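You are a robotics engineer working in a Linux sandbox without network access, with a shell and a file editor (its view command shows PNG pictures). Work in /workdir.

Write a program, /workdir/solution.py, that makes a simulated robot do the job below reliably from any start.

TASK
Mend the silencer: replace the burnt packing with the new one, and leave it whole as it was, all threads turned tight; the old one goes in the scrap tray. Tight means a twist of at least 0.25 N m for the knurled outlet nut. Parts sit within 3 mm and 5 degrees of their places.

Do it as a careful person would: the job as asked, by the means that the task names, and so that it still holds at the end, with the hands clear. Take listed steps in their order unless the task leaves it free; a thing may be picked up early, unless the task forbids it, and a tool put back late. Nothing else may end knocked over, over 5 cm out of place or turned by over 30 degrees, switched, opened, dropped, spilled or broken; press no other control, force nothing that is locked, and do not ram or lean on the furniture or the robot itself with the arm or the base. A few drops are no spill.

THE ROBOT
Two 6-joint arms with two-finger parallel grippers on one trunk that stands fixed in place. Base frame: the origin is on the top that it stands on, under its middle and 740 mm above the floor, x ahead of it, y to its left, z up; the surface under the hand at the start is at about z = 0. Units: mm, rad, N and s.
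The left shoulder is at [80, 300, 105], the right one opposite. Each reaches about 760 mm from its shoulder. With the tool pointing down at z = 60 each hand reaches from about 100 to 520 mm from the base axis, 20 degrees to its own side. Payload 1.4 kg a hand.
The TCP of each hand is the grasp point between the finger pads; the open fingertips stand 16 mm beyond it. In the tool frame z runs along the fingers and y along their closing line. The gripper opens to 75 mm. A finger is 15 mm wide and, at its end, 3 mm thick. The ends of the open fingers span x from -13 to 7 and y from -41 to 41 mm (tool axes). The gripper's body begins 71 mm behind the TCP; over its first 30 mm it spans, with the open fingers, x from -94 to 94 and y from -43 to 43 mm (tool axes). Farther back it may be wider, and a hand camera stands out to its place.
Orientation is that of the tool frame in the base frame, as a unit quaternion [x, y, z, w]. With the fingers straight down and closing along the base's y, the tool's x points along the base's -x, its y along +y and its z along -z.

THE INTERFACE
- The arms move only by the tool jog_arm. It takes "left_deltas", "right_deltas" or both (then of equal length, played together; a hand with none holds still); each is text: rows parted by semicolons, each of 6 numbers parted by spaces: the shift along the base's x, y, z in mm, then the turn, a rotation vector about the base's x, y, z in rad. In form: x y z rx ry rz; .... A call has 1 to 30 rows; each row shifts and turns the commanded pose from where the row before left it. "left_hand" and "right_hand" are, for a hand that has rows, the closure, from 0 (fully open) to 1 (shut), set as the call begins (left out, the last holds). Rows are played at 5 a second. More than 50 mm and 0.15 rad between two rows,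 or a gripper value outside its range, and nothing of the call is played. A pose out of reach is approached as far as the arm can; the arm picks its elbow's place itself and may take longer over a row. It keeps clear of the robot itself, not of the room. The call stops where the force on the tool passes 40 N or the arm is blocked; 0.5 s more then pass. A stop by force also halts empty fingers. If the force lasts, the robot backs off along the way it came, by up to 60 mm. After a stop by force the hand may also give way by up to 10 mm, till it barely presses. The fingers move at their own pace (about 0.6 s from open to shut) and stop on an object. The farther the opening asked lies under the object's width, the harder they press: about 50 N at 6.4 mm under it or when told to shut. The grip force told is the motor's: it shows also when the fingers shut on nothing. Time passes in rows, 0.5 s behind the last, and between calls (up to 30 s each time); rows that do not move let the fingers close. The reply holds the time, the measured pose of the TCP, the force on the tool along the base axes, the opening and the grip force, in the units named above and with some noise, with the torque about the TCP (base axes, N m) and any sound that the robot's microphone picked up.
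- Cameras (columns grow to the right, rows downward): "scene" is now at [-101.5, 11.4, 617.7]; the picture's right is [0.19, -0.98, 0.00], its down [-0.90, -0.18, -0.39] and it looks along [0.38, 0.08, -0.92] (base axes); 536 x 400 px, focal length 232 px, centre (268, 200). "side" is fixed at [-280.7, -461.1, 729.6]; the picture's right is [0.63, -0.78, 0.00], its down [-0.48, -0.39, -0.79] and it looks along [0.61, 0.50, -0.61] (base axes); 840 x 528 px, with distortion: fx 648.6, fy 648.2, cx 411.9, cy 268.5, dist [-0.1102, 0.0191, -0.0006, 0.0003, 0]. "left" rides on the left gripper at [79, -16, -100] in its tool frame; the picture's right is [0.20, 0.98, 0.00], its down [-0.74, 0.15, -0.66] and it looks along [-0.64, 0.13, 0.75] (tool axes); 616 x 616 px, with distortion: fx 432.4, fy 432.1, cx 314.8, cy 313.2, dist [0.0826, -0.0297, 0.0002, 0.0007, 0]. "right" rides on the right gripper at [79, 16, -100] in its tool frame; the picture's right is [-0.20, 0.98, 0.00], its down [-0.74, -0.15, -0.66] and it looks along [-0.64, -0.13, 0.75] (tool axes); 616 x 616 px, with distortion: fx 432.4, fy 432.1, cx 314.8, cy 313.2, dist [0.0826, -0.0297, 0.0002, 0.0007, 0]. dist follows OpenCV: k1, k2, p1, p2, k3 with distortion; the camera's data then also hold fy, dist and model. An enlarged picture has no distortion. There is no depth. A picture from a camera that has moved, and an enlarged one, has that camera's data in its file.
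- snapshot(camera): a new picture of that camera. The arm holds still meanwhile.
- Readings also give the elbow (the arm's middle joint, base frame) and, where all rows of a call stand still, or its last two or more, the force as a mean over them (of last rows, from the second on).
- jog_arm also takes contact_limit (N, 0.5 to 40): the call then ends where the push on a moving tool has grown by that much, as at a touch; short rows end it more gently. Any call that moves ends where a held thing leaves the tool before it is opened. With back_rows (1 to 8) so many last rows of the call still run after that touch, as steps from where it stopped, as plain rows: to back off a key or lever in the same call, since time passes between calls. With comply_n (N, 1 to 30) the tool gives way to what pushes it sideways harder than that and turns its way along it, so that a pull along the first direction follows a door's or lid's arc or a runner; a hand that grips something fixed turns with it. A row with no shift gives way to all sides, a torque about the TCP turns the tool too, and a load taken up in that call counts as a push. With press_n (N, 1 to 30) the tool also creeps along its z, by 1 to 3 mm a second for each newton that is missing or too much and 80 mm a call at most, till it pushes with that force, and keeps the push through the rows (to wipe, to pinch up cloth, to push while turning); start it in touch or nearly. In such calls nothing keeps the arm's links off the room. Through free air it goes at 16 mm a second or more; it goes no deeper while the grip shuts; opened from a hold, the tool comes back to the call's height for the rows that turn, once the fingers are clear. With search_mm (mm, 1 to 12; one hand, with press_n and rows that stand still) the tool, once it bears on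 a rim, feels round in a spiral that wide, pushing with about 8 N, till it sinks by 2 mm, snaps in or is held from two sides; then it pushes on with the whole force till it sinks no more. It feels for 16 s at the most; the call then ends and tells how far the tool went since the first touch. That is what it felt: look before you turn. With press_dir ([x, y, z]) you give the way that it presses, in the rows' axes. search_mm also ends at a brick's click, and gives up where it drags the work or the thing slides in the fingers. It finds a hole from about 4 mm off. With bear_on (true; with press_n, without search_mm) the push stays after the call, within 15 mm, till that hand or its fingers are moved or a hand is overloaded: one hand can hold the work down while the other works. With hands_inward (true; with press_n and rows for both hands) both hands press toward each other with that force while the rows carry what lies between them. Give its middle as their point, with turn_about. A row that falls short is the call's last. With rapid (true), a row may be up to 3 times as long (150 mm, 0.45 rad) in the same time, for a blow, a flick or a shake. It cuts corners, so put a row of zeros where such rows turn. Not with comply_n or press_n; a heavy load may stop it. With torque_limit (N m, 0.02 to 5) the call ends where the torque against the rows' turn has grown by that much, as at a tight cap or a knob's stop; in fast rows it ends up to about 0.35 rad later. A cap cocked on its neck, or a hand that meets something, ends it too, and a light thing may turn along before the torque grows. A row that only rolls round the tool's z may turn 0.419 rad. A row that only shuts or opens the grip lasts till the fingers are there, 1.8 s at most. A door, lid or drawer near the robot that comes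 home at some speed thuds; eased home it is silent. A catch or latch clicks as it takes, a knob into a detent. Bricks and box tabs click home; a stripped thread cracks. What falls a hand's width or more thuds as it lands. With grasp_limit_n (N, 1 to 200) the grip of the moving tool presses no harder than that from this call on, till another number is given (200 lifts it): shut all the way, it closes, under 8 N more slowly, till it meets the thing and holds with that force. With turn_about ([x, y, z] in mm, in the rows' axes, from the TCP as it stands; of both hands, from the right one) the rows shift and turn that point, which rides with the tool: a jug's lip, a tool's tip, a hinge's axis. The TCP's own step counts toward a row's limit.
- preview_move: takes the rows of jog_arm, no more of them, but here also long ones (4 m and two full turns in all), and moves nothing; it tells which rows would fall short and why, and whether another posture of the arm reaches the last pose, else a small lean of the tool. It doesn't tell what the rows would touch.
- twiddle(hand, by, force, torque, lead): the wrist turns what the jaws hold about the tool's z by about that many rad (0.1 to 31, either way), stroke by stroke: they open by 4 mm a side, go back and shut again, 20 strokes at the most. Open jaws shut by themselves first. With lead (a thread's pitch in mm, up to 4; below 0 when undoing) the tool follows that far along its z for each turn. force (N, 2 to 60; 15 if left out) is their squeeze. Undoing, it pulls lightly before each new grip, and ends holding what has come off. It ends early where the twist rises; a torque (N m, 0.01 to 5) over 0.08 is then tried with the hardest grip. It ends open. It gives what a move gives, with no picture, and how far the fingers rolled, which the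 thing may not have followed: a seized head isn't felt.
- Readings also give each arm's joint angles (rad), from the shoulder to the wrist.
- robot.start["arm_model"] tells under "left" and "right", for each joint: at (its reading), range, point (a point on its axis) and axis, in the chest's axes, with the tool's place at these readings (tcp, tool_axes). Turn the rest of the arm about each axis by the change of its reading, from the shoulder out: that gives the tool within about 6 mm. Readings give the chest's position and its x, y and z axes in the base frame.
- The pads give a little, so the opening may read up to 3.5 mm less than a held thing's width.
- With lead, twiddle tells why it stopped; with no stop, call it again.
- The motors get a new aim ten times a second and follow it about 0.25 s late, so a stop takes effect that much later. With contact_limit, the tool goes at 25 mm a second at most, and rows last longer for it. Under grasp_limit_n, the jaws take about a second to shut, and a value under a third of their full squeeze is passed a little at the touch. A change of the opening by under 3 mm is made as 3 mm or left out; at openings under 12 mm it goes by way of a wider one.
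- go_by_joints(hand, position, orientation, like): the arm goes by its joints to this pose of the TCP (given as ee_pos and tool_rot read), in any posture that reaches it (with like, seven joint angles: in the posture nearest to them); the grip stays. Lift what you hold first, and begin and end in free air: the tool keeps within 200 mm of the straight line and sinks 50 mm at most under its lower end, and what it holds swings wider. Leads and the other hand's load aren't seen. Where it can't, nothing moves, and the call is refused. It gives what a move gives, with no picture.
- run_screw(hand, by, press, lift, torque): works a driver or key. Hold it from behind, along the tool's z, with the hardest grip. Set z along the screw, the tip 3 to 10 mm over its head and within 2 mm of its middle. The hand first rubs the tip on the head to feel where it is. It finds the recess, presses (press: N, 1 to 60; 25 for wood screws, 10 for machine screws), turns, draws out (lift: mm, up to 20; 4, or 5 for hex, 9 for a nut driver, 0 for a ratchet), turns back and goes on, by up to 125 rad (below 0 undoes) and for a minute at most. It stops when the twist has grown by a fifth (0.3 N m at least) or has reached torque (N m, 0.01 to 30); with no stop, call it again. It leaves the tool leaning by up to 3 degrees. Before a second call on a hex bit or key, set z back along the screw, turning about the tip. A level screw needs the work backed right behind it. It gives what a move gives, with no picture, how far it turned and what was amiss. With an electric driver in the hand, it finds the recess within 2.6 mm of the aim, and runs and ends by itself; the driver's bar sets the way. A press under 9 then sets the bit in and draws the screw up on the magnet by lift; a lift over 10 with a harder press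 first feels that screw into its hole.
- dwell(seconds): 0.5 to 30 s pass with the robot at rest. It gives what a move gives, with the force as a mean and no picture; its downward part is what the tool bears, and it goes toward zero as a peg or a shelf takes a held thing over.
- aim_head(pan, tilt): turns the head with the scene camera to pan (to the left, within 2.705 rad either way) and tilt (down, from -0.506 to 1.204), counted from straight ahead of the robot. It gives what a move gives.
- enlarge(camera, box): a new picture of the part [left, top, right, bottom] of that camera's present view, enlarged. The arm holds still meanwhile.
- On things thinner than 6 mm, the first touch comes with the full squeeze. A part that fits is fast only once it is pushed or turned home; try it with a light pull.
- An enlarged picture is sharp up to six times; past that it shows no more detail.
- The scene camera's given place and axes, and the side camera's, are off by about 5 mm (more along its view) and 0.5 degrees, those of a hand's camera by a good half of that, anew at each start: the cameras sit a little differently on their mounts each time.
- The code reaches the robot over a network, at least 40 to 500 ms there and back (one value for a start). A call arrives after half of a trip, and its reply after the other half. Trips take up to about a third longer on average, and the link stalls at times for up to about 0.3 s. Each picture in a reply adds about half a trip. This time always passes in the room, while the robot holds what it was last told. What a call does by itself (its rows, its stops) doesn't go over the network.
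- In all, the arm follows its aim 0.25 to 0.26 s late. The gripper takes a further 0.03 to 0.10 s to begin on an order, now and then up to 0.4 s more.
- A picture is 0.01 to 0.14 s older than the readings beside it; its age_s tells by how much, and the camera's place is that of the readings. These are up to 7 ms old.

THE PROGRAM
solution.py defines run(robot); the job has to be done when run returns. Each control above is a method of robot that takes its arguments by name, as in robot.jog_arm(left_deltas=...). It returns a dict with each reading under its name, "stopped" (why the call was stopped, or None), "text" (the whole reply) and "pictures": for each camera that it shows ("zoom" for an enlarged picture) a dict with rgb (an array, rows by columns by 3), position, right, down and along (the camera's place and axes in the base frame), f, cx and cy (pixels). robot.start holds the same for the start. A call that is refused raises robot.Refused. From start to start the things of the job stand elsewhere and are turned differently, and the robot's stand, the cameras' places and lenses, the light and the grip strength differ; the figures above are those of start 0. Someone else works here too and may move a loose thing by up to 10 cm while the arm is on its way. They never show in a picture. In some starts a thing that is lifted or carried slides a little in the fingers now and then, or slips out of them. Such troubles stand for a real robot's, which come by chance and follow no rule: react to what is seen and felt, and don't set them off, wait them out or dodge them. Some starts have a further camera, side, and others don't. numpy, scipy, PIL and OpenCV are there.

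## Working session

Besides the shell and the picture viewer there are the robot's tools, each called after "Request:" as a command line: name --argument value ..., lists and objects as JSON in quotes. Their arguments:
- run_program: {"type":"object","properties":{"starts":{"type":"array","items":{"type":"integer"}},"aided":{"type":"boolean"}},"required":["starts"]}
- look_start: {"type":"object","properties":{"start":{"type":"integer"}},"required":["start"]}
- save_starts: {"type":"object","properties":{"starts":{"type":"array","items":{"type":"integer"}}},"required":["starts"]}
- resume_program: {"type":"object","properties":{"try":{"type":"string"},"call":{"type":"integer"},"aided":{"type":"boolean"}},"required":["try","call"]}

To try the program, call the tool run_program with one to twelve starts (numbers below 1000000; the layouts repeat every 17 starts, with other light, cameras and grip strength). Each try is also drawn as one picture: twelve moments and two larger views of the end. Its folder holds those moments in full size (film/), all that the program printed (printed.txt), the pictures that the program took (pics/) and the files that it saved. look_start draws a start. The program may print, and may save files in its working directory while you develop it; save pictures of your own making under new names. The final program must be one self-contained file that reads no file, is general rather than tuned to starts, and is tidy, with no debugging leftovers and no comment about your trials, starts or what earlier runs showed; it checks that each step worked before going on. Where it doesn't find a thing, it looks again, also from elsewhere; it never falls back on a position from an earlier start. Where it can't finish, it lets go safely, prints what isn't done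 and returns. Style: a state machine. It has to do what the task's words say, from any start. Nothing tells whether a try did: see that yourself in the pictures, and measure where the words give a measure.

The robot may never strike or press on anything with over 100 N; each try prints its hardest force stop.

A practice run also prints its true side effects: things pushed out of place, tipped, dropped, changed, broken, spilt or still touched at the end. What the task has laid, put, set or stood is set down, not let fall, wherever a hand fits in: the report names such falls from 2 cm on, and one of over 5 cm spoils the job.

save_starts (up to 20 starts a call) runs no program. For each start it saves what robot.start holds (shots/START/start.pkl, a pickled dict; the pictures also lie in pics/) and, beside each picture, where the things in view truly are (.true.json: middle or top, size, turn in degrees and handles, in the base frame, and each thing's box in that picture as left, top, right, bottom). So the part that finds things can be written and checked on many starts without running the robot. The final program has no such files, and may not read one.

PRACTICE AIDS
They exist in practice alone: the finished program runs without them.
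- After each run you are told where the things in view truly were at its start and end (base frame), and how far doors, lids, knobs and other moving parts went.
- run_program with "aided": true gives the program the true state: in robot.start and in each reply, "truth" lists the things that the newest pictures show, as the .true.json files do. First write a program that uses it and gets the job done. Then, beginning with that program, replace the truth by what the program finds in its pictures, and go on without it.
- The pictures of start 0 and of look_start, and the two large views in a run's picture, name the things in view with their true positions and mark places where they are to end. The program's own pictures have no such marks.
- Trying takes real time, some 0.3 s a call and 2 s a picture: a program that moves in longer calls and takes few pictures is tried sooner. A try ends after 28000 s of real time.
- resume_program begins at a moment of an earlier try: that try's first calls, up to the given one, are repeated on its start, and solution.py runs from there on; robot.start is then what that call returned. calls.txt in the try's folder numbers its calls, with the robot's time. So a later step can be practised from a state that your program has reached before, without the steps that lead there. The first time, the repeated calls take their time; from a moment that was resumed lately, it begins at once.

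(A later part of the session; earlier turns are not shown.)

```bash
cd /workdir && grep -n "==" runs/015_start2/trace.txt | tr '\n' ' '; echo; awk '/== lift_off_can/,/== fit_nut/' runs/015_start2/trace.txt | grep -v "fit Fix" | cut -c1-190 | sed -e 's/<transfer//; s/  */ /g' | head -170
```

```text
3:  0   0.0 == survey 10:  7   8.2 == choose 11:  7   8.2 == unscrew_nut 136:111 269.9 == choose 137:111 269.9 == lift_off_can 173:137 311.5 == choose 174:137 311.5 == scrap_packing 212:165 362.6 == choose 213:165 362.6 == fit_packing 262:200 424.1 == choose 263:200 424.1 == fit_can 353:264 501.5 == choose 354:264 501.5 == fit_nut 395:293 540.3 == choose 396:293 540.3 == tighten 485:367 776.8 == choose 486:367 776.8 == check 
111 269.9 == lift_off_can
112 272.0 r open<reach_for<take n1 d [0. 0. 0.] c0.00 p [ 318.5 -409.1 43. ] lag [ 0.9 -0. 1.9 -0.2 -0.3 -0.3] F [ 0.7 -0.2 -0.4] Tz 0.00 w 74.7 
113 276.2 r travel<reach_for<take n17 d [-71.9 314.5 98.4] p [ 253.8 -102.3 139.5] lag [-0.1 -0.1 0.1 0.3 -0.1 -0.1] F [1.1 0.8 0.4] Tz 0.02 w 74.7 
114 276.2 fit can sight<reach_for<take s0.88 n160 at [293.9 -55. 59. ] tilt 0.2 d [-0.1 -0.1 -0. -0.1 0.1 0. ] can[290, -50, 59]/0 cap[290, -50, 106]/0
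115 278.2 r reach<reach_for<take n1 d [ 4.3 3.2 -3.5] p [257.8 -99.6 136. ] lag [ 0.4 0.4 -1.1 -0. 0.2 -0.1] F [-0.7 -0.4 -0.3] Tz -0.01 w 74.7 
116 278.2 fit can sight<reach_for<take s0.88 n154 at [294.4 -55.2 58.7] tilt 0.3 d [ 0.4 -0.3 -0.2 -0.2 0.2 -0. ] can[290, -50, 59]/0 cap[290, -50, 106]/0
117 281.0 r reach<reach_for<take n6 d [ 22.7 26.3 -35.9] p [281.1 -73.9 100.9] lag [-0.2 1. -1.6 -0.3 0.3 -0.1] F [-0.7 -0.9 1.5] Tz 0.03 w 74.7 
118 281.0 fit can sight<reach_for<take s0.90 n170 at [293.4 -54.8 59.1] tilt 0.1 d [-0.6 0.1 0.3 -0.1 0.1 0. ] can[290, -50, 59]/0 cap[290, -50, 106]/0
119 283.4 r reach<reach_for<take n4 d [ 12.1 18.4 -22.8] p [294.1 -55.9 77.3] lag [-0.2 1.2 -0.7 -0. 0.2 -0.2] F [ 0.3 -0.6 -0.7] Tz 0.03 w 74.7 
120 284.4 r reach<reach_for<take n1 d [-0.7 1.1 1.8] p [292.9 -54.5 77.1] lag [ 0.3 0.9 1.3 0.3 0.1 -0.2] F [-2.7 -2.1 -1.6] Tz 0.02 w 74.7 
121 285.4 r reach<reach_for<take n1 d [ 0.5 -0.3 2. ] p [293.3 -54.6 77.8] lag [ 0.4 0.7 2.6 0.4 -0.2 -0.3] F [ 0.6 -0.6 -1.1] Tz 0.00 w 74.7 
122 287.4 r shut<close_on<take n2 d [0. 0. 0.] c1.00 {'grasp_limit_n': 30} p [294.5 -55.1 79.1] lag [-0.8 1.2 1.3 0.2 0.1 0. ] F [0.7 1.2 0.7] Tz -0.02 w 57.4 
123 288.8 r reach<lift_out<take n3 d [ 0. 0. 14.1] p [293.9 -55.7 87.6] lag [-0.2 1.8 6.9 0.7 -0.3 0.1] F [ 2. 1.6 -4. ] Tz 0.04 w 57.0 
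124 289.8 r reach<lift_out<take n1 d [0.6 0.6 5.6] p [293.7 -55.2 93. ] lag [ 0.6 1.9 7. 0.9 -0.3 -0.1] F [ 0.5 0.5 -2.6] Tz -0.02 w 57.0 
125 289.8 fit can measure_grip<look<lift_out s0.88 n161 at [292. -55.5 73.6] tilt 0.2 d [ 0.3 -1.2 -0.3 0.1 -0.1 0. ] can[289, -51, 73]/0 cap[289, -50, 120]/0
126 295.2 r reach<lift_out<take n20 d [ 1.7 -0.6 112.2] p [293.1 -58.5 203.6] lag [ 2.7 4.5 8.7 1.9 -1.1 -0.1] F [-2.2 -2.7 -4.9] Tz -0.01 w 57.0 
127 296.4 r reach<lift_out<take n2 d [1.3 3.4 2.5] p [294. -55.5 205.6] lag [ 3.2 4.9 9.1 1.9 -1.4 -0.1] F [-1. -2.6 -3.9] Tz -0.02 w 57.0 
128 296.4 fit can measure_grip<look<lift_out s0.84 n161 at [292.8 -55. 186. ] tilt 0.9 d [ 0.2 0.2 -0. 0.8 -0.7 -0. ] can[288, -50, 185]/1 cap[288, -50, 232]/1
129 301.5 r travel<put n18 d [-159.6 136.3 -105.7] p [141.9 78.6 100.3] lag [ 1. 7.2 8.6 1.9 -0.2 0.1] F [ 0.2 -1.5 -1.4] Tz -0.03 w 56.4 
130 301.5 fit can measure_grip<look<put s0.83 n156 at [140.9 76.9 77.5] tilt 1.3 d [-0.3 -1.4 -3.6 1.2 0.1 0. ] can[135, 79, 75]/1 cap[135, 78, 122]/1
131 304.3 r reach<steer<put n7 d [ -0.7 3.5 -26.8] p [141.9 82.6 75.6] lag [0.4 6.7 6.7 1.9 0.1 0.1] F [ 0.4 -0.4 -0.8] Tz -0.03 w 56.4 
132 304.3 fit can measure_grip<look<steer s0.88 n156 at [140.8 80.5 52.6] tilt 0.5 d [-0. -0. 0. 0. -0. 0.] can[135, 83, 50]/0 cap[135, 83, 97]/0
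133 307.3 r put<lift_off_can n8 d [ 0.1 0.1 -10. ] p [141.9 85.4 70.4] lag [0.5 4.1 1.8 0.9 0.4 0. ] F [-0.3 0.5 1. ] Tz 0.03 w 56.4 
134 307.3 fit can measure_grip<look<put s0.84 n155 at [140.9 83.3 47.7] tilt 0.5 d [-0. -0.2 0. -0.8 0.2 -0. ] can[135, 86, 45]/0 cap[135, 85, 92]/0
135 309.1 r open<let_go n1 d [0. 0. 0.] c0.00 p [142.3 86.2 70.9] lag [ 0.2 3.3 1.3 0.7 0.3 -0. ] F [-0.1 -0.8 0.6] Tz 0.01 w 74.4 
136 311.5 r let_go<lift_off_can n8 d [-10.8 -54.6 58.5] p [131.4 35. 128.1] lag [-0.4 -0. 2.6 0.3 0.1 0.2] F [ 0.9 0.3 -0.9] Tz 0.00 w 74.4 
137 311.5 fit can sight<let_go s0.83 n151 at [141.1 83.3 47.4] tilt 0.5 d [ 0.2 0. -0.3 0.1 0.3 0.1] can[136, 86, 45]/0 cap[136, 85, 92]/0
137 311.5 == choose
137 311.5 == scrap_packing
138 318.9 r travel<rest<use n29 d [ 57.1 -529.6 98. ] p [ 179.3 -481.6 231.1] lag [-0.4 -0.1 0.3 0. 0.1 -0.4] F [-0.9 -1.3 2.9] Tz 0.03 w 74.4 
139 320.1 l open<reach_for<take n1 d [0. 0. 0.] c0.08 p [178.5 485.5 229.8] lag [ 0.2 -0.3 0.2 -0. -0.1 -0.1] F [-0.3 0.1 0.3] Tz -0.01 w 69.1 
140 325.9 l travel<reach_for<take n25 d [ 91.8 -502.1 -97.5] p [269.7 -11.1 128.8] lag [-0.4 -1.1 -0.5 0.1 -0. -0.1] F [0.2 0.3 0.7] Tz 0.04 w 69.1 
141 325.9 fit old sight<reach_for<take s0.80 n61 at [293.1 -56.2 58. ] tilt 0.1 d [-0.8 -1.3 -1. 0.1 0. 0. ] burnt[289, -50, 59]/0
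142 328.0 l reach<reach_for<take n3 d [-11.3 -14.1 3.3] p [270.7 -18.5 120.2] lag [-0.3 -1.3 1.2 -0.4 -0.3 -0.2] F [ 1.8 -0.1 0. ] Tz -0.02 w 69.1 
143 328.0 fit old sight<reach_for<take s0.83 n71 at [293.6 -56.7 57.5] tilt 0.1 d [-0.4 -1.8 -0.4 0.1 0.1 0. ] burnt[289, -50, 59]/0
144 330.3 l reach<reach_for<take n5 d [ 13.5 -24.1 -23.4] p [284. -41.7 97.3] lag [ 0.3 -1.4 -1.1 0.1 0.2 0. ] F [-1.8 4.8 -1.1] Tz -0.05 w 69.1 
145 330.3 fit old sight<reach_for<take s0.94 n63 at [293.6 -56.3 56.9] tilt 0.1 d [-0.4 -1.4 -0.6 0.1 0.1 0. ] burnt[289, -50, 59]/0
146 332.5 l reach<reach_for<take n4 d [ 8.7 -15. -21.4] p [292.6 -55.4 75.6] lag [ 1.1 -2.4 0.4 -0.3 -0.1 -0.1] F [ 0.1 1.3 -0.4] Tz 0.00 w 69.1 
147 333.5 l reach<reach_for<take n1 d [ 0.9 -0.8 1.4] p [295.2 -56.7 76.9] lag [-0.6 -2. 0.3 0. 0. -0.3] F [-2.6 2.9 -0.3] Tz 0.09 w 69.1 
148 334.6 l reach<reach_for<take n1 d [-1.7 0.4 -0.1] p [293.4 -57.4 77.1] lag [-0.4 -0.8 0.1 0.2 0.2 -0.2] F [ 2.7 -3.5 0.3] Tz 0.01 w 69.1 
149 337.2 l shut<close_on<take n2 d [0. 0. 0.] c1.00 {'grasp_limit_n': 15} p [293.6 -56.5 76.8] lag [-0.6 -1.7 0.4 -0.2 0.1 -0.2] F [-0.7 1.2 -0.6] Tz 0.01 w 49.9 
150 338.6 l reach<lift_out<take n3 d [-0.2 0.3 14.1] p [293.7 -56.3 87. ] lag [-0.8 -1.8 4.3 -0.4 0.1 -0.3] F [-0.6 -0.2 -1. ] Tz -0.04 w 49.9 
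151 339.5 l reach<lift_out<take n1 d [-0.2 -0.1 3.9] p [293.5 -56.4 90. ] lag [-0.8 -1.9 5.2 -0.7 0. -0.4] F [ 0.3 0.2 -1.4] Tz -0.01 w 49.9 
152 339.5 fit old measure_grip<look<lift_out s0.67 n67 at [293.1 -54.9 71.9] tilt 2.2 d [-0.5 1. 2. 1.4 1.1 0. ] burnt[289, -50, 73]/0
153 344.7 l reach<lift_out<take n19 d [ -2.1 2.7 106.3] p [292.7 -57.4 198.5] lag [-0. -1.3 2.7 -0.5 -0.1 -0. ] F [-0.9 1.4 -1.9] Tz -0.05 w 49.9 
154 345.7 l reach<lift_out<take n1 d [ 1. 0.7 -2.6] p [293.3 -56.8 198.3] lag [ 0.4 -1.1 0.3 -0.4 0.1 -0.2] F [ 0.3 -0.6 0.4] Tz -0.03 w 49.9 
155 346.7 l reach<lift_out<take n1 d [ 0.4 0.2 -2.4] p [293.1 -56.3 194. ] lag [ 0.9 -1.3 2.3 -0.4 -0.2 -0. ] F [-1.5 2. -3. ] Tz 0.01 w 49.9 
156 346.7 fit old measure_grip<look<lift_out s0.82 n67 at [292.4 -54.9 175.8] tilt 1.5 d [-0. 0.1 0.1 -0.7 -0.1 0. ] burnt[284, -51, 177]/1
157 352.7 l travel<put n23 d [ 24. 261.4 -88.3] p [304.9 202. 111.9] lag [ 1.3 -0.5 0.4 -0.3 -0.4 0.1] F [ 0.6 -1.2 0.8] Tz -0.03 w 49.9 
158 352.7 fit old measure_grip<look<put s0.82 n67 at [303.6 202.2 93.5] tilt 1.1 d [ 0.1 -0. -0.2 -0.2 0.3 0. ] burnt[304, 204, 95]/2
159 356.3 l reach<steer<put n12 d [ 1.6 -0. -48.5] p [305.4 202.6 62.8] lag [ 1.7 -0.5 1. -0.1 -0.4 -0.2] F [0. 0.1 0.7] Tz 0.00 w 49.9 
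160 356.3 fit old measure_grip<look<steer s0.67 n67 at [304.5 203. 45.2] tilt 1.4 d [-0. 0. 0.6 0.3 -1.5 -0. ] burnt[306, 205, 46]/3
161 359.0 l put<scrap_packing n7 d [ 1. 0. -11.] p [309.3 202.5 55.6] lag [-1.6 -0.5 -2.8 0.1 0.6 0. ] F [-1.3 -0.5 1.1] Tz 0.02 w 49.9 
162 359.0 fit old measure_grip<look<put s0.69 n67 at [307.7 202.6 38.3] tilt 0.5 d [-0.6 -0. 0.3 0.3 1.6 0. ] burnt[309, 204, 39]/1
163 360.7 l open<let_go n1 d [0. 0. 0.] c0.08 p [309.3 202.4 55.2] lag [-1.6 -0.3 -2.4 0.1 0.5 -0.1] F [ 0.3 -0.6 1.2] Tz 0.00 w 69.1 
164 362.6 l let_go<scrap_packing n6 d [-46.6 -0.4 42.3] p [262.7 203.1 94.3] lag [ 0.6 -1.1 2.1 -0.3 -0.1 -0.1] F [ 0.8 0.5 -1.3] Tz -0.01 w 69.1 
165 362.6 fit old sight<let_go s0.84 n69 at [309.1 200.3 36.9] tilt 0.9 d [ 1.4 -2.3 -1.5 0.5 0.3 -0.2] burnt[309, 204, 39]/0
165 362.6 == choose
165 362.6 == fit_packing
166 367.3 l travel<rest<use n15 d [-84.9 305.6 127.2] p [176.4 484.9 227.4] lag [ 0.7 -0.1 0.2 -0.2 0.1 -0. ] F [0.5 0.3 0.7] Tz 0.01 w 69.1 
167 368.5 r open<reach_for<take n1 d [0. 0. 0.] c0.08 p [ 179.1 -481.5 230.9] lag [-0.2 -0.2 0.5 0.1 -0.1 -0.4] F [0.3 0.7 0.2] Tz -0.01 w 69.4 
168 372.5 r travel<reach_for<take n16 d [ 69.6 223. -149.8] p [ 252.2 -265.5 83.8] lag [-0.5 0.6 -0.7 0.2 0.1 -0.1] F [-0.4 0. -0.1] Tz 0.01 w 69.4 
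169 372.5 fit new sight<reach_for<take s0.85 n78 at [ 256.5 -217.9 22.7] tilt 91.4 d [-5.5 2.7 -2.7 0.6 -0.1 -1.1] new[258, -215, 25]/90
170 374.2 r reach<reach_for<take n2 d [ -4.6 4.7 -11. ] p [ 247.6 -261.3 72.4] lag [-0.4 1.1 -0.4 0.2 0.1 -0.1] F [ 1.2 -1.9 0.8] Tz 0.02 w 69.4 
171 374.2 fit new sight<reach_for<take s0.83 n78 at [ 256.4 -217.7 22.7] tilt 91.0 d [-0.1 0.2 -0.1 -0.4 0.1 0.2] new[258, -215, 25]/90
172 376.5 r reach<reach_for<take n5 d [ 4.8 22.7 -28.6] p [ 252.1 -239.6 43.2] lag [ 0.2 1.3 -0.2 0.3 0.3 -0. ] F [ 0.6 -0.6 1.4] Tz 0.01 w 69.4 
173 376.5 fit new sight<reach_for<take s0.69 n74 at [ 256.7 -217.5 21.5] tilt 90.7 d [ 0.3 0.3 -1.2 -0.3 0.1 0.7] new[258, -215, 25]/90
174 378.6 r reach<reach_for<take n4 d [ 4.1 15.1 -20.7] p [ 255.9 -224.6 21.9] lag [ 0.8 0.9 0.3 0.1 -0.2 -0.2] F [-0.5 -1.2 0.9] Tz 0.01 w 69.4 
175 381.0 r shut<close_on<take n2 d [0. 0. 0.] c1.00 {'grasp_limit_n': 15} p [ 256.8 -224.6 21.7] lag [ 0. 0.8 0.5 0. -0.1 0.1] F [ 0.3 0.1 -0.6] Tz -0.05 w 50.2 
176 382.4 r reach<lift_out<take n3 d [ 0.2 -0.1 14.1] p [ 255. -223.7 34.5] lag [ 1.8 -0.1 1.7 0.1 0. -0.1] F [ 0.6 -1.2 -1.6] Tz 0.01 w 50.2 
177 383.4 r reach<lift_out<take n1 d [ 1.8 -0.9 1.2] p [ 257.3 -224.8 36.5] lag [ 1.3 0.1 0.9 0.2 0.3 -0.3] F [-0.8 -0.2 0.2] Tz -0.02 w 50.2 
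178 383.4 fit new measure_grip<look<lift_out s0.86 n64 at [ 257.4 -218.9 37.5] tilt 89.4 d [ 1.4 -1. 1.8 -1.3 0.3 -1. ] new[258, -215, 40]/90
179 385.9 r reach<lift_out<take n6 d [ 0.9 0.4 30.9] p [ 258.3 -224.8 66.3] lag [ 0.9 0.5 1.8 0.2 -0. -0.1] F [ 0.5 1.3 -0.7] Tz 0.00 w 50.2 
180 385.9 fit new measure_grip<look<lift_out s0.81 n64 at [ 258.5 -218.7 67.5] tilt 89.7 d [ 0.1 -0. 0.2 0.5 -0.1 -0.2] new[260, -216, 70]/90
181 393.9 r travel<put n30 d [60.6 70.5 69.9] p [ 316.6 -157.7 133.2] lag [ 2.2 1.4 3.3 0.4 -0.8 0.3] F [ 0.3 -0.2 -0.5] Tz 0.02 w 49.6 
182 400.5 r travel<put n29 d [-23.6 106. 50.1] p [296.8 -53.4 183.2] lag [ 0.7 0.3 0.5 0.2 -0.1 -0.4] F [ 0.4 -1. 2. ] Tz 0.05 w 49.6 
183 400.5 fit new measure_grip<look<put s0.67 n64 at [294.8 -55.1 178.5] tilt 2.3 d [-0.5 -0.7 0.6 -1.7 1.2 -0. ] new[289, -50, 178]/0
184 402.6 r reach<steer<pass_gate n4 d [-0.5 -0.7 -3.1] p [295.8 -54.4 178.1] lag [ 0.6 1.3 2.3 0.8 -0.6 -0.2] F [1. 0.9 0.8] Tz -0.01 w 49.6 
185 403.8 r reach<steer<pass_gate n2 d [-0.5 1.5 2.8] p [295.8 -53.1 180.1] lag [ 0.2 1.5 3. 0.5 -0.1 -0.1] F [0.9 0.7 1. ] Tz 0.01 w 49.6 
186 403.8 fit new measure_grip<look<steer s0.68 n63 at [293.8 -54.6 175.3] tilt 0.5 d [ 0. 0. 0. 0.1 -0.1 0. ] new[289, -51, 175]/2
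187 405.3 r reach<steer<pass_gate n1 d [ 0.1 -0.1 -3.3] p [295.9 -53.2 179. ] lag [ 0.4 1.4 0.7 0.3 0.2 -0.2] F [-0.8 -0.8 0.8] Tz 0.01 w 49.6 
188 405.3 fit new measure_grip<look<steer s0.73 n63 at [293.5 -54.6 173.3] tilt 2.0 d [-0.2 -0.2 -0.9 1. -1.1 0. ] new[289, -50, 174]/2
189 407.3 r reach<steer<pass_gate n3 d [ 0.8 -0.1 -4.6] p [295.9 -53.3 172.7] lag [ 1. 1.3 2.6 0.5 0.2 -0. ] F [-0.1 0.9 -0.1] Tz 0.01 w 49.6 
190 408.3 r reach<steer<pass_gate n1 d [-0.2 0.6 3. ] p [296.2 -52.6 175.1] lag [0.6 1.2 3.2 0.7 0.1 0.1] F [-0.2 -0.3 -0.5] Tz 0.02 w 49.6 
191 408.3 fit new measure_grip<look<steer s0.75 n63 at [293.6 -54. 169.5] tilt 0.5 d [-0.1 0. -0. -0.3 0.1 -0. ] new[289, -50, 170]/0
192 411.2 r pass_gate<put n8 d [ 0.1 -0. -12. ] p [296.6 -52.7 165.3] lag [0.2 1.3 1. 0.8 0. 0.2] F [-0.2 0.8 1.9] Tz -0.03 w 49.6 
193 411.2 fit new measure_grip<look<pass_gate s0.86 n63 at [293.2 -54.9 160.5] tilt 0.9 d [-0.9 -0.8 0.6 0.7 -1. 0. ] new[289, -49, 160]/0
194 417.1 r reach<steer<put n23 d [ 0.8 -0.1 -96. ] p [297.2 -52.2 70.3] lag [ 0.5 0.9 0.5 0.5 -0.1 -0.3] F [0.2 0.5 0.1] Tz 0.03 w 49.6 
195 417.1 fit new measure_grip<look<steer s0.71 n63 at [294.5 -53.7 65.9] tilt 2.1 d [ 0.9 0.8 0.4 -1.5 1.6 -0. ] new[290, -49, 65]/1
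196 420.3 r put<fit_packing n9 d [-1.5 -1.2 -9.6] p [297.1 -51.7 64.3] lag [-0.4 -0.6 -3.9 -0.3 0.5 0.1] F [-1.4 -1.5 3.1] Tz -0.02 w 49.6 
197 420.3 fit new measure_grip<look<put s0.60 n63 at [294.8 -52.9 59.7] tilt 1.3 d [ 0.2 -0.1 0.2 -1.7 1.6 -0. ] new[291, -49, 59]/0
198 422.1 r open<let_go n1 d [0. 0. 0.] c0.08 p [297. -52.6 62.2] lag [-0.2 -0. -2.2 -0. 0.3 0.1] F [-0.5 -0.1 0.7] Tz 0.00 w 68.5 
199 424.1 r let_go<fit_packing n6 d [-33. -38.6 36.6] p [264. -90.8 96.8] lag [-0.8 -0. -0.3 -0.1 0.3 0. ] F [ 0.8 1.2 -0.4] Tz -0.01 w 68.5 
200 424.1 fit new sight<let_go s0.57 n74 at [294.8 -54.8 59.1] tilt 0.1 d [ 0.8 0.1 -0.3 0. -0.1 -0. ] new[291, -50, 59]/0
200 424.1 == choose
200 424.1 == fit_can
201 426.2 r open<reach_for<take n1 d [0. 0. 0.] c0.00 p [263. -90.9 97.2] lag [ 0.1 0.2 -0.4 -0.1 0.1 0.1] F [0.6 0.5 0. ] Tz -0.02 w 74.7 
202 429.2 r travel<reach_for<take n11 d [-137.1 112.9 29.3] p [129.2 20.6 128.1] lag [ 0.9 0.5 -0.9 -0.2 0.1 -0.2] F [ 0.2 -2.8 -1.6] Tz -0.03 w 74.7 
203 429.2 fit can sight<reach_for<take s0.83 n165 at [140.8 82.8 46.5] tilt 0.4 d [-0.3 -0.5 -0.8 -0.1 0.2 0. ] can[136, 86, 45]/0 cap[136, 85, 92]/0
204 430.8 r reach<reach_for<take n1 d [ 2.1 4.9 -6. ] p [131.9 25.5 122.8] lag [ 0.4 0.5 -1.6 -0.2 0. -0.3] F [-0.1 0.3 0.2] Tz -0.03 w 74.7 
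205 430.8 fit can sight<reach_for<take s0.84 n165 at [141.6 83. 46.5] tilt 0.3 d [ 0.8 0.1 -0. -0.1 0. 0. ] can[136, 86, 45]/0 cap[136, 85, 92]/0
206 433.4 r reach<reach_for<take n6 d [ 6.2 33.7 -34.5] p [138.2 57. 85.8] lag [ 0.7 2.6 0.8 0.3 -0. -0. ] F [ 0. -1.2 0.2] Tz 0.02 w 74.7 
207 434.4 r reach<reach_for<take n1 d [-0.4 3.3 3.4] p [139. 61.4 89.8] lag [-0.5 1.5 0.1 0.3 0.3 -0.1] F [ 0.2 0.5 -0.5] Tz 0.02 w 74.7 
208 434.4 fit can sight<reach_for<take s0.88 n160 at [140.2 83.6 46.3] tilt 0.2 d [-1.5 0.7 -0.2 -0.4 0.1 0. ] can[136, 86, 45]/0 cap[136, 85, 92]/0
209 436.6 r reach<reach_for<take n4 d [ 1.8 21.3 -24.4] p [140.7 81.7 64.6] lag [-0.1 2.5 0.8 0.1 0.2 -0.4] F [-1.2 -1.9 -0.2] Tz 0.01 w 74.7 
210 437.6 r reach<reach_for<take n1 d [-0.6 2. 1.6] p [139.9 84.6 66.4] lag [ 0.2 1.7 0.6 -0.3 0. -0.1] F [-0.3 -1.3 -1. ] Tz 0.04 w 74.7 
211 439.6 r shut<close_on<take n2 d [0. 0. 0.] c1.00 {'grasp_limit_n': 30} p [140.5 85.6 67.3] lag [-0.4 0.6 -0.3 -0.2 0.1 0.1] F [0.1 0. 0.8] Tz 0.01 w 56.4 
212 441.0 r reach<lift_out<take n3 d [ 0. 0. 14.] p [139.7 78.4 69.5] lag [ 0.3 7.7 11.8 2.2 -0.3 0.2] F [-0.2 -2.4 -4.1] Tz -0.01 w 56.4 
213 442.4 r reach<lift_out<take n3 d [ 0.7 7.1 12.1] p [141.4 84.4 80.2] lag [-0.6 8.9 12.9 2.8 -0.3 0.1] F [-1.7 -2.7 -4.4] Tz -0.08 w 56.4 
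214 442.4 fit can measure_grip<look<lift_out s0.84 n149 at [139.3 83. 55.3] tilt 1.4 d [-0.3 -0.5 -5. 2.1 -0.2 -0. ] can[134, 85, 53]/1 cap[134, 84, 100]/1
215 445.0 r reach<lift_out<take n6 d [ 0.6 -0.1 31.1] p [140.6 86.5 111.1] lag [ 0.8 6.7 13. 2.6 -0.2 -0.2] F [ 0. -1. -3.] Tz 0.01 w 56.4 
216 445.0 fit can measure_grip<look<lift_out s0.81 n149 at [139.1 85. 86.1] tilt 2.1 d [ 0. -0. 0. 0. -0. -0.] can[134, 87, 84]/2 cap[133, 85, 131]/2
217 450.0 r travel<put n18 d [ 160.9 -137.8 99.1] p [293.7 -48.5 216.1] lag [ 3.5 3.8 7.7 1.6 -1.3 0. ] F [-1. -1.6 -0.6] Tz -0.01 w 56.4 
218 450.0 fit can measure_grip<look<put s0.85 n146 at [290.5 -49.6 188.8] tilt 1.8 d [-0. 0.1 -2.4 0.5 -0.3 -0. ] can[286, -45, 189]/2 cap[286, -46, 236]/2
219 452.0 r reach<steer<pass_gate n3 d [ 3.3 -4.4 -3.9] p [297.6 -51.8 214.1] lag [ 2.8 2.6 5.8 0.9 -1.2 -0.4] F [-0.4 0.4 -1. ] Tz -0.03 w 56.4 
220 452.0 fit can measure_grip<look<steer s0.85 n146 at [294.2 -53.4 186.8] tilt 0.7 d [-0. -0. 0. 0.1 -0. 0. ] can[289, -48, 187]/1 cap[288, -48, 234]/1
221 453.8 r reach<steer<pass_gate n2 d [-0.2 -1.1 -4.9] p [296.7 -54. 207.5] lag [ 3.5 3.7 7.6 1.5 -1.2 -0. ] F [-0.1 -0.1 -0.1] Tz 0.05 w 56.4 
222 454.8 r reach<steer<pass_gate n1 d [-0.3 1.9 2.7] p [296.2 -53. 207.6] lag [ 3.7 4.6 10.2 1.8 -1.3 -0. ] F [-1.6 -1.4 -6.5] Tz -0.03 w 56.4 
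223 455.7 r reach<steer<pass_gate n1 d [0.2 0.9 2.6] p [296.9 -51.8 210.9] lag [ 3.2 4.3 9.5 1.7 -1.3 -0. ] F [ 0. -1. -3.1] Tz -0.04 w 56.4 
224 455.7 fit can measure_grip<look<steer s0.84 n146 at [293.9 -54.2 183.8] tilt 0.1 d [ 0. -0. 0. -0. -0. 0.] can[289, -49, 184]/0 cap[289, -49, 231]/0
225 457.5 r reach<steer<pass_gate n2 d [ 0.1 -0.7 -4.9] p [297. -51.9 206.9] lag [ 3.2 3.7 8.6 1.8 -1.3 0. ] F [ 1.1 0.7 -0.5] Tz 0.00 w 56.4 
226 457.5 fit can measure_grip<look<steer s0.83 n146 at [294.2 -53.9 179.7] tilt 0.1 d [ 0. 0. -0.1 -0.1 0.1 -0. ] can[289, -49, 180]/0 cap[289, -49, 227]/0
227 460.5 r pass_gate<put n8 d [ -0.1 -0.1 -11.9] p [297. -52.3 195.9] lag [ 3.1 4. 7.7 1.7 -1.3 -0. ] F [ 0.3 1. -1. ] Tz 0.00 w 56.4 
228 460.5 fit can measure_grip<look<pass_gate s0.84 n146 at [294.1 -54.3 168.4] tilt 0.0 d [-0. -0. 0. 0. -0. 0.] can[289, -49, 169]/0 cap[289, -49, 216]/0
229 462.8 r reach<steer<pass_gate n5 d [ -0.2 -0.6 -20.4] p [296.4 -52.9 174.2] lag [ 3.5 4. 9. 1.8 -1.4 0.1] F [ 1. 1.5 -0.9] Tz -0.01 w 56.4 
230 463.8 r reach<steer<pass_gate n1 d [-0.1 0.8 2. ] p [296.3 -52.9 174.2] lag [ 3.5 4.8 11. 1.9 -1.6 0.1] F [-0.5 0.3 -3.4] Tz -0.04 w 56.4 
231 464.8 r reach<steer<pass_gate n1 d [0. 0.8 2. ] p [296.3 -52. 176.8] lag [ 3.5 4.7 10.4 1.8 -1.6 0.1] F [-0.7 -0.7 -2.8] Tz -0.03 w 56.4 
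232 464.8 fit can measure_grip<look<steer s0.85 n146 at [293.5 -54. 149.5] tilt 0.1 d [-0. -0. 0. 0. -0. 0.] can[289, -49, 150]/0 cap[289, -49, 197]/0
233 466.6 r reach<steer<pass_gate n2 d [ 0.6 -0.9 -4.5] p [297.2 -52.3 174.6] lag [ 3.2 4.1 8. 1.7 -1.3 -0.1] F [-0.5 1.1 -0.5] Tz -0.02 w 56.4 
234 466.6 fit can measure_grip<look<steer s0.82 n146 at [294.3 -54.2 147.4] tilt 0.3 d [-0. -0. 0. 0. -0. 0.] can[289, -49, 148]/0 cap[289, -49, 195]/0
235 468.4 r reach<steer<pass_gate n2 d [-0.2 -0.7 -5.5] p [296.9 -53.1 168.5] lag [ 3.3 4.2 8.7 1.7 -1.4 -0.1] F [2.5 3. 1.1] Tz -0.08 w 56.4 
236 469.4 r reach<steer<pass_gate n1 d [-0.5 1.1 1.7] p [296. -52.7 168.1] lag [ 3.7 4.9 10.8 1.8 -1.3 -0.1] F [ 0.4 -1. -3.1] Tz 0.01 w 56.4 
237 470.4 r reach<steer<pass_gate n1 d [0.4 0.7 2.1] p [296.5 -52. 169.8] lag [ 3.6 4.9 11.1 1.7 -1.2 -0.1] F [-0.8 -1. -2. ] Tz 0.00 w 56.4 
238 470.4 fit can measure_grip<look<steer s0.85 n146 at [293.7 -53.8 143.5] tilt 0.2 d [ 0. 0. -0. -0. 0. -0.] can[290, -49, 144]/0 cap[289, -49, 191]/0
239 473.4 r pass_gate<put n8 d [ -0. -0. -12.] p [296.7 -51.2 160.7] lag [ 3.5 4.1 8.2 1.7 -1.2 -0. ] F [ 1.1 -0.7 0.1] Tz 0.05 w 56.4 
240 473.4 fit can measure_grip<look<pass_gate s0.86 n146 at [293.9 -53. 133.6] tilt 0.1 d [ 0. 0. -0.1 -0.1 0.1 -0. ] can[289, -48, 134]/0 cap[289, -48, 181]/0
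241 476.4 r reach<steer<pass_gate n8 d [ 0.1 -1.9 -30.6] p [295.6 -53.4 130. ] lag [ 4.6 4.5 8.4 1.7 -1.2 0.1] F [ 0.7 1.1 -0.3] Tz -0.04 w 56.4 
242 476.4 fit can measure_grip<look<steer s0.85 n146 at [293. -55.5 102.7] tilt 0.1 d [-0.1 -0. 0. 0.1 -0. 0. ] can[288, -50, 103]/0 cap[287, -50, 150]/0
243 478.0 r reach<steer<pass_gate n1 d [ 1. 0.6 -2.7] p [297.5 -52.7 128.7] lag [ 3.7 4.4 6.9 1.6 -0.9 0.2] F [-1.1 0.5 0. ] Tz -0.02 w 56.4 
244 478.0 fit can measure_grip<look<steer s0.89 n146 at [294.7 -54.8 101.3] tilt 0.2 d [ 0.1 0.1 -0.1 -0.1 0.1 -0. ] can[290, -49, 102]/1 cap[289, -50, 149]/1
245 479.9 r reach<steer<pass_gate n2 d [-0.6 -0. -4.3] p [296.5 -52.9 124.5] lag [ 4.1 4.6 6.9 1.4 -1.2 -0.1] F [ 0.2 -0.9 -2. ] Tz 0.04 w 56.4 
246 479.9 fit can measure_grip<look<steer s0.87 n146 at [293.9 -55. 97.4] tilt 0.3 d [-0. -0. 0. 0. -0. -0.] can[289, -50, 97]/0 cap[289, -50, 144]/0
247 482.8 r pass_gate<put n8 d [ -0. 0. -12.] p [297.1 -53.3 113.3] lag [ 3.5 5. 6.1 1.3 -1.2 0.3] F [-0.5 0.6 -0.9] Tz -0.03 w 56.4 
248 482.8 fit can measure_grip<look<pass_gate s0.90 n146 at [294.1 -55.2 85.8] tilt 0.4 d [ 0. 0.1 -0.1 -0.1 0. 0. ] can[290, -50, 86]/0 cap[289, -50, 133]/0
249 484.7 r reach<steer<pass_gate n2 d [-0.3 0.4 -7.8] p [297. -53.2 105.8] lag [ 3.3 5.3 5.8 1.4 -1.3 -0.1] F [ 1.4 1.7 -0.1] Tz -0.02 w 56.4 
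250 484.7 fit can measure_grip<look<steer s0.84 n146 at [293.8 -54.9 78.5] tilt 0.1 d [-0. -0. 0.1 0.1 -0. 0. ] can[290, -50, 79]/0 cap[290, -50, 126]/0
251 486.4 r reach<steer<pass_gate n1 d [ 0.1 -0.1 -3.5] p [296.8 -52.8 102.2] lag [ 3.6 4.8 5.9 1.4 -1.2 -0.2] F [ 0.3 0.5 -0.5] Tz 0.01 w 56.4 
252 486.4 fit can measure_grip<look<steer s0.90 n146 at [293.9 -54.9 74.5] tilt 0.1 d [ 0.1 0.1 -0.1 -0.1 0.1 -0. ] can[290, -50, 75]/0 cap[290, -50, 122]/0
253 488.3 r reach<steer<pass_gate n1 d [ 0. -0.1 -2.5] p [296.9 -52.8 99.6] lag [ 3.6 4.7 5.9 1.4 -1.2 -0.1] F [ 0. -0.3 0.1] Tz 0.02 w 56.4 
254 488.3 fit can measure_grip<look<steer s0.86 n146 at [293.7 -54.7 72.1] tilt 0.1 d [-0. -0. 0. 0. -0. 0.] can[290, -50, 73]/1 cap[290, -50, 120]/1
255 491.5 r pass_gate<put n8 d [ -0.5 0.5 -12.4] p [296.4 -53.1 87.5] lag [ 4.1 5.1 6. 1.4 -1.1 -0.3] F [ 0.1 0.2 -1. ] Tz 0.02 w 56.4 
256 491.5 fit can measure_grip<look<pass_gate s0.88 n146 at [293.6 -55. 59.9] tilt 0.1 d [-0. 0. -0.1 -0. 0.1 -0. ] can[290, -50, 60]/1 cap[289, -50, 107]/1
257 493.3 r reach<steer<put n2 d [0.6 0.2 5. ] p [296.2 -53.4 89.5] lag [ 4.7 5.5 9.1 1.5 -1.4 -0.2] F [-0.8 -1. -2.4] Tz 0.01 w 56.4 
258 494.3 r reach<steer<put n1 d [-0.1 1.1 4. ] p [296.5 -52.8 92.8] lag [ 4.3 6. 9.8 1.8 -1.5 0.1] F [-0.7 -0.4 -2.7] Tz 0.00 w 56.4 
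259 494.3 fit can measure_grip<look<steer s0.88 n146 at [293.7 -54.8 65.5] tilt 0.2 d [-0.1 -0.1 0.1 0.1 -0.2 0. ] can[289, -50, 65]/0 cap[290, -49, 112]/0
260 497.2 r put<fit_can n7 d [ 0.4 0.1 -10. ] p [296.8 -52.5 86.5] lag [ 4.3 5.9 5.8 1.6 -1.1 0.1] F [-0.4 0.3 0.3] Tz 0.02 w 56.4 
261 497.2 fit can measure_grip<look<put s0.88 n146 at [293.8 -54.4 59.3] tilt 0.4 d [-0. -0. -0. -0.1 0.1 -0. ] can[290, -49, 59]/0 cap[290, -49, 106]/0
262 499.1 r open<let_go n1 d [0. 0. 0.] c0.00 p [298.1 -50.8 88.2] lag [ 3. 4.2 4.1 1.1 -0.8 0. ] F [-0.4 0.7 -0.6] Tz 0.00 w 75.0 
263 501.5 r let_go<fit_can n8 d [-36.4 -42.5 58.3] p [264.1 -89.7 148.2] lag [-0.1 0.9 2.4 -0. -0.1 0.1] F [ 0.1 0.5 -1.9] Tz -0.01 w 75.0 
264 501.5 fit can sight<let_go s0.88 n130 at [294.5 -55. 58.9] tilt 0.1 d [ 0.5 -0.1 -0.3 -0.1 0.1 -0. ] can[290, -49, 59]/0 cap[290, -50, 106]/0
264 501.5 == choose
264 501.5 == fit_nut
```

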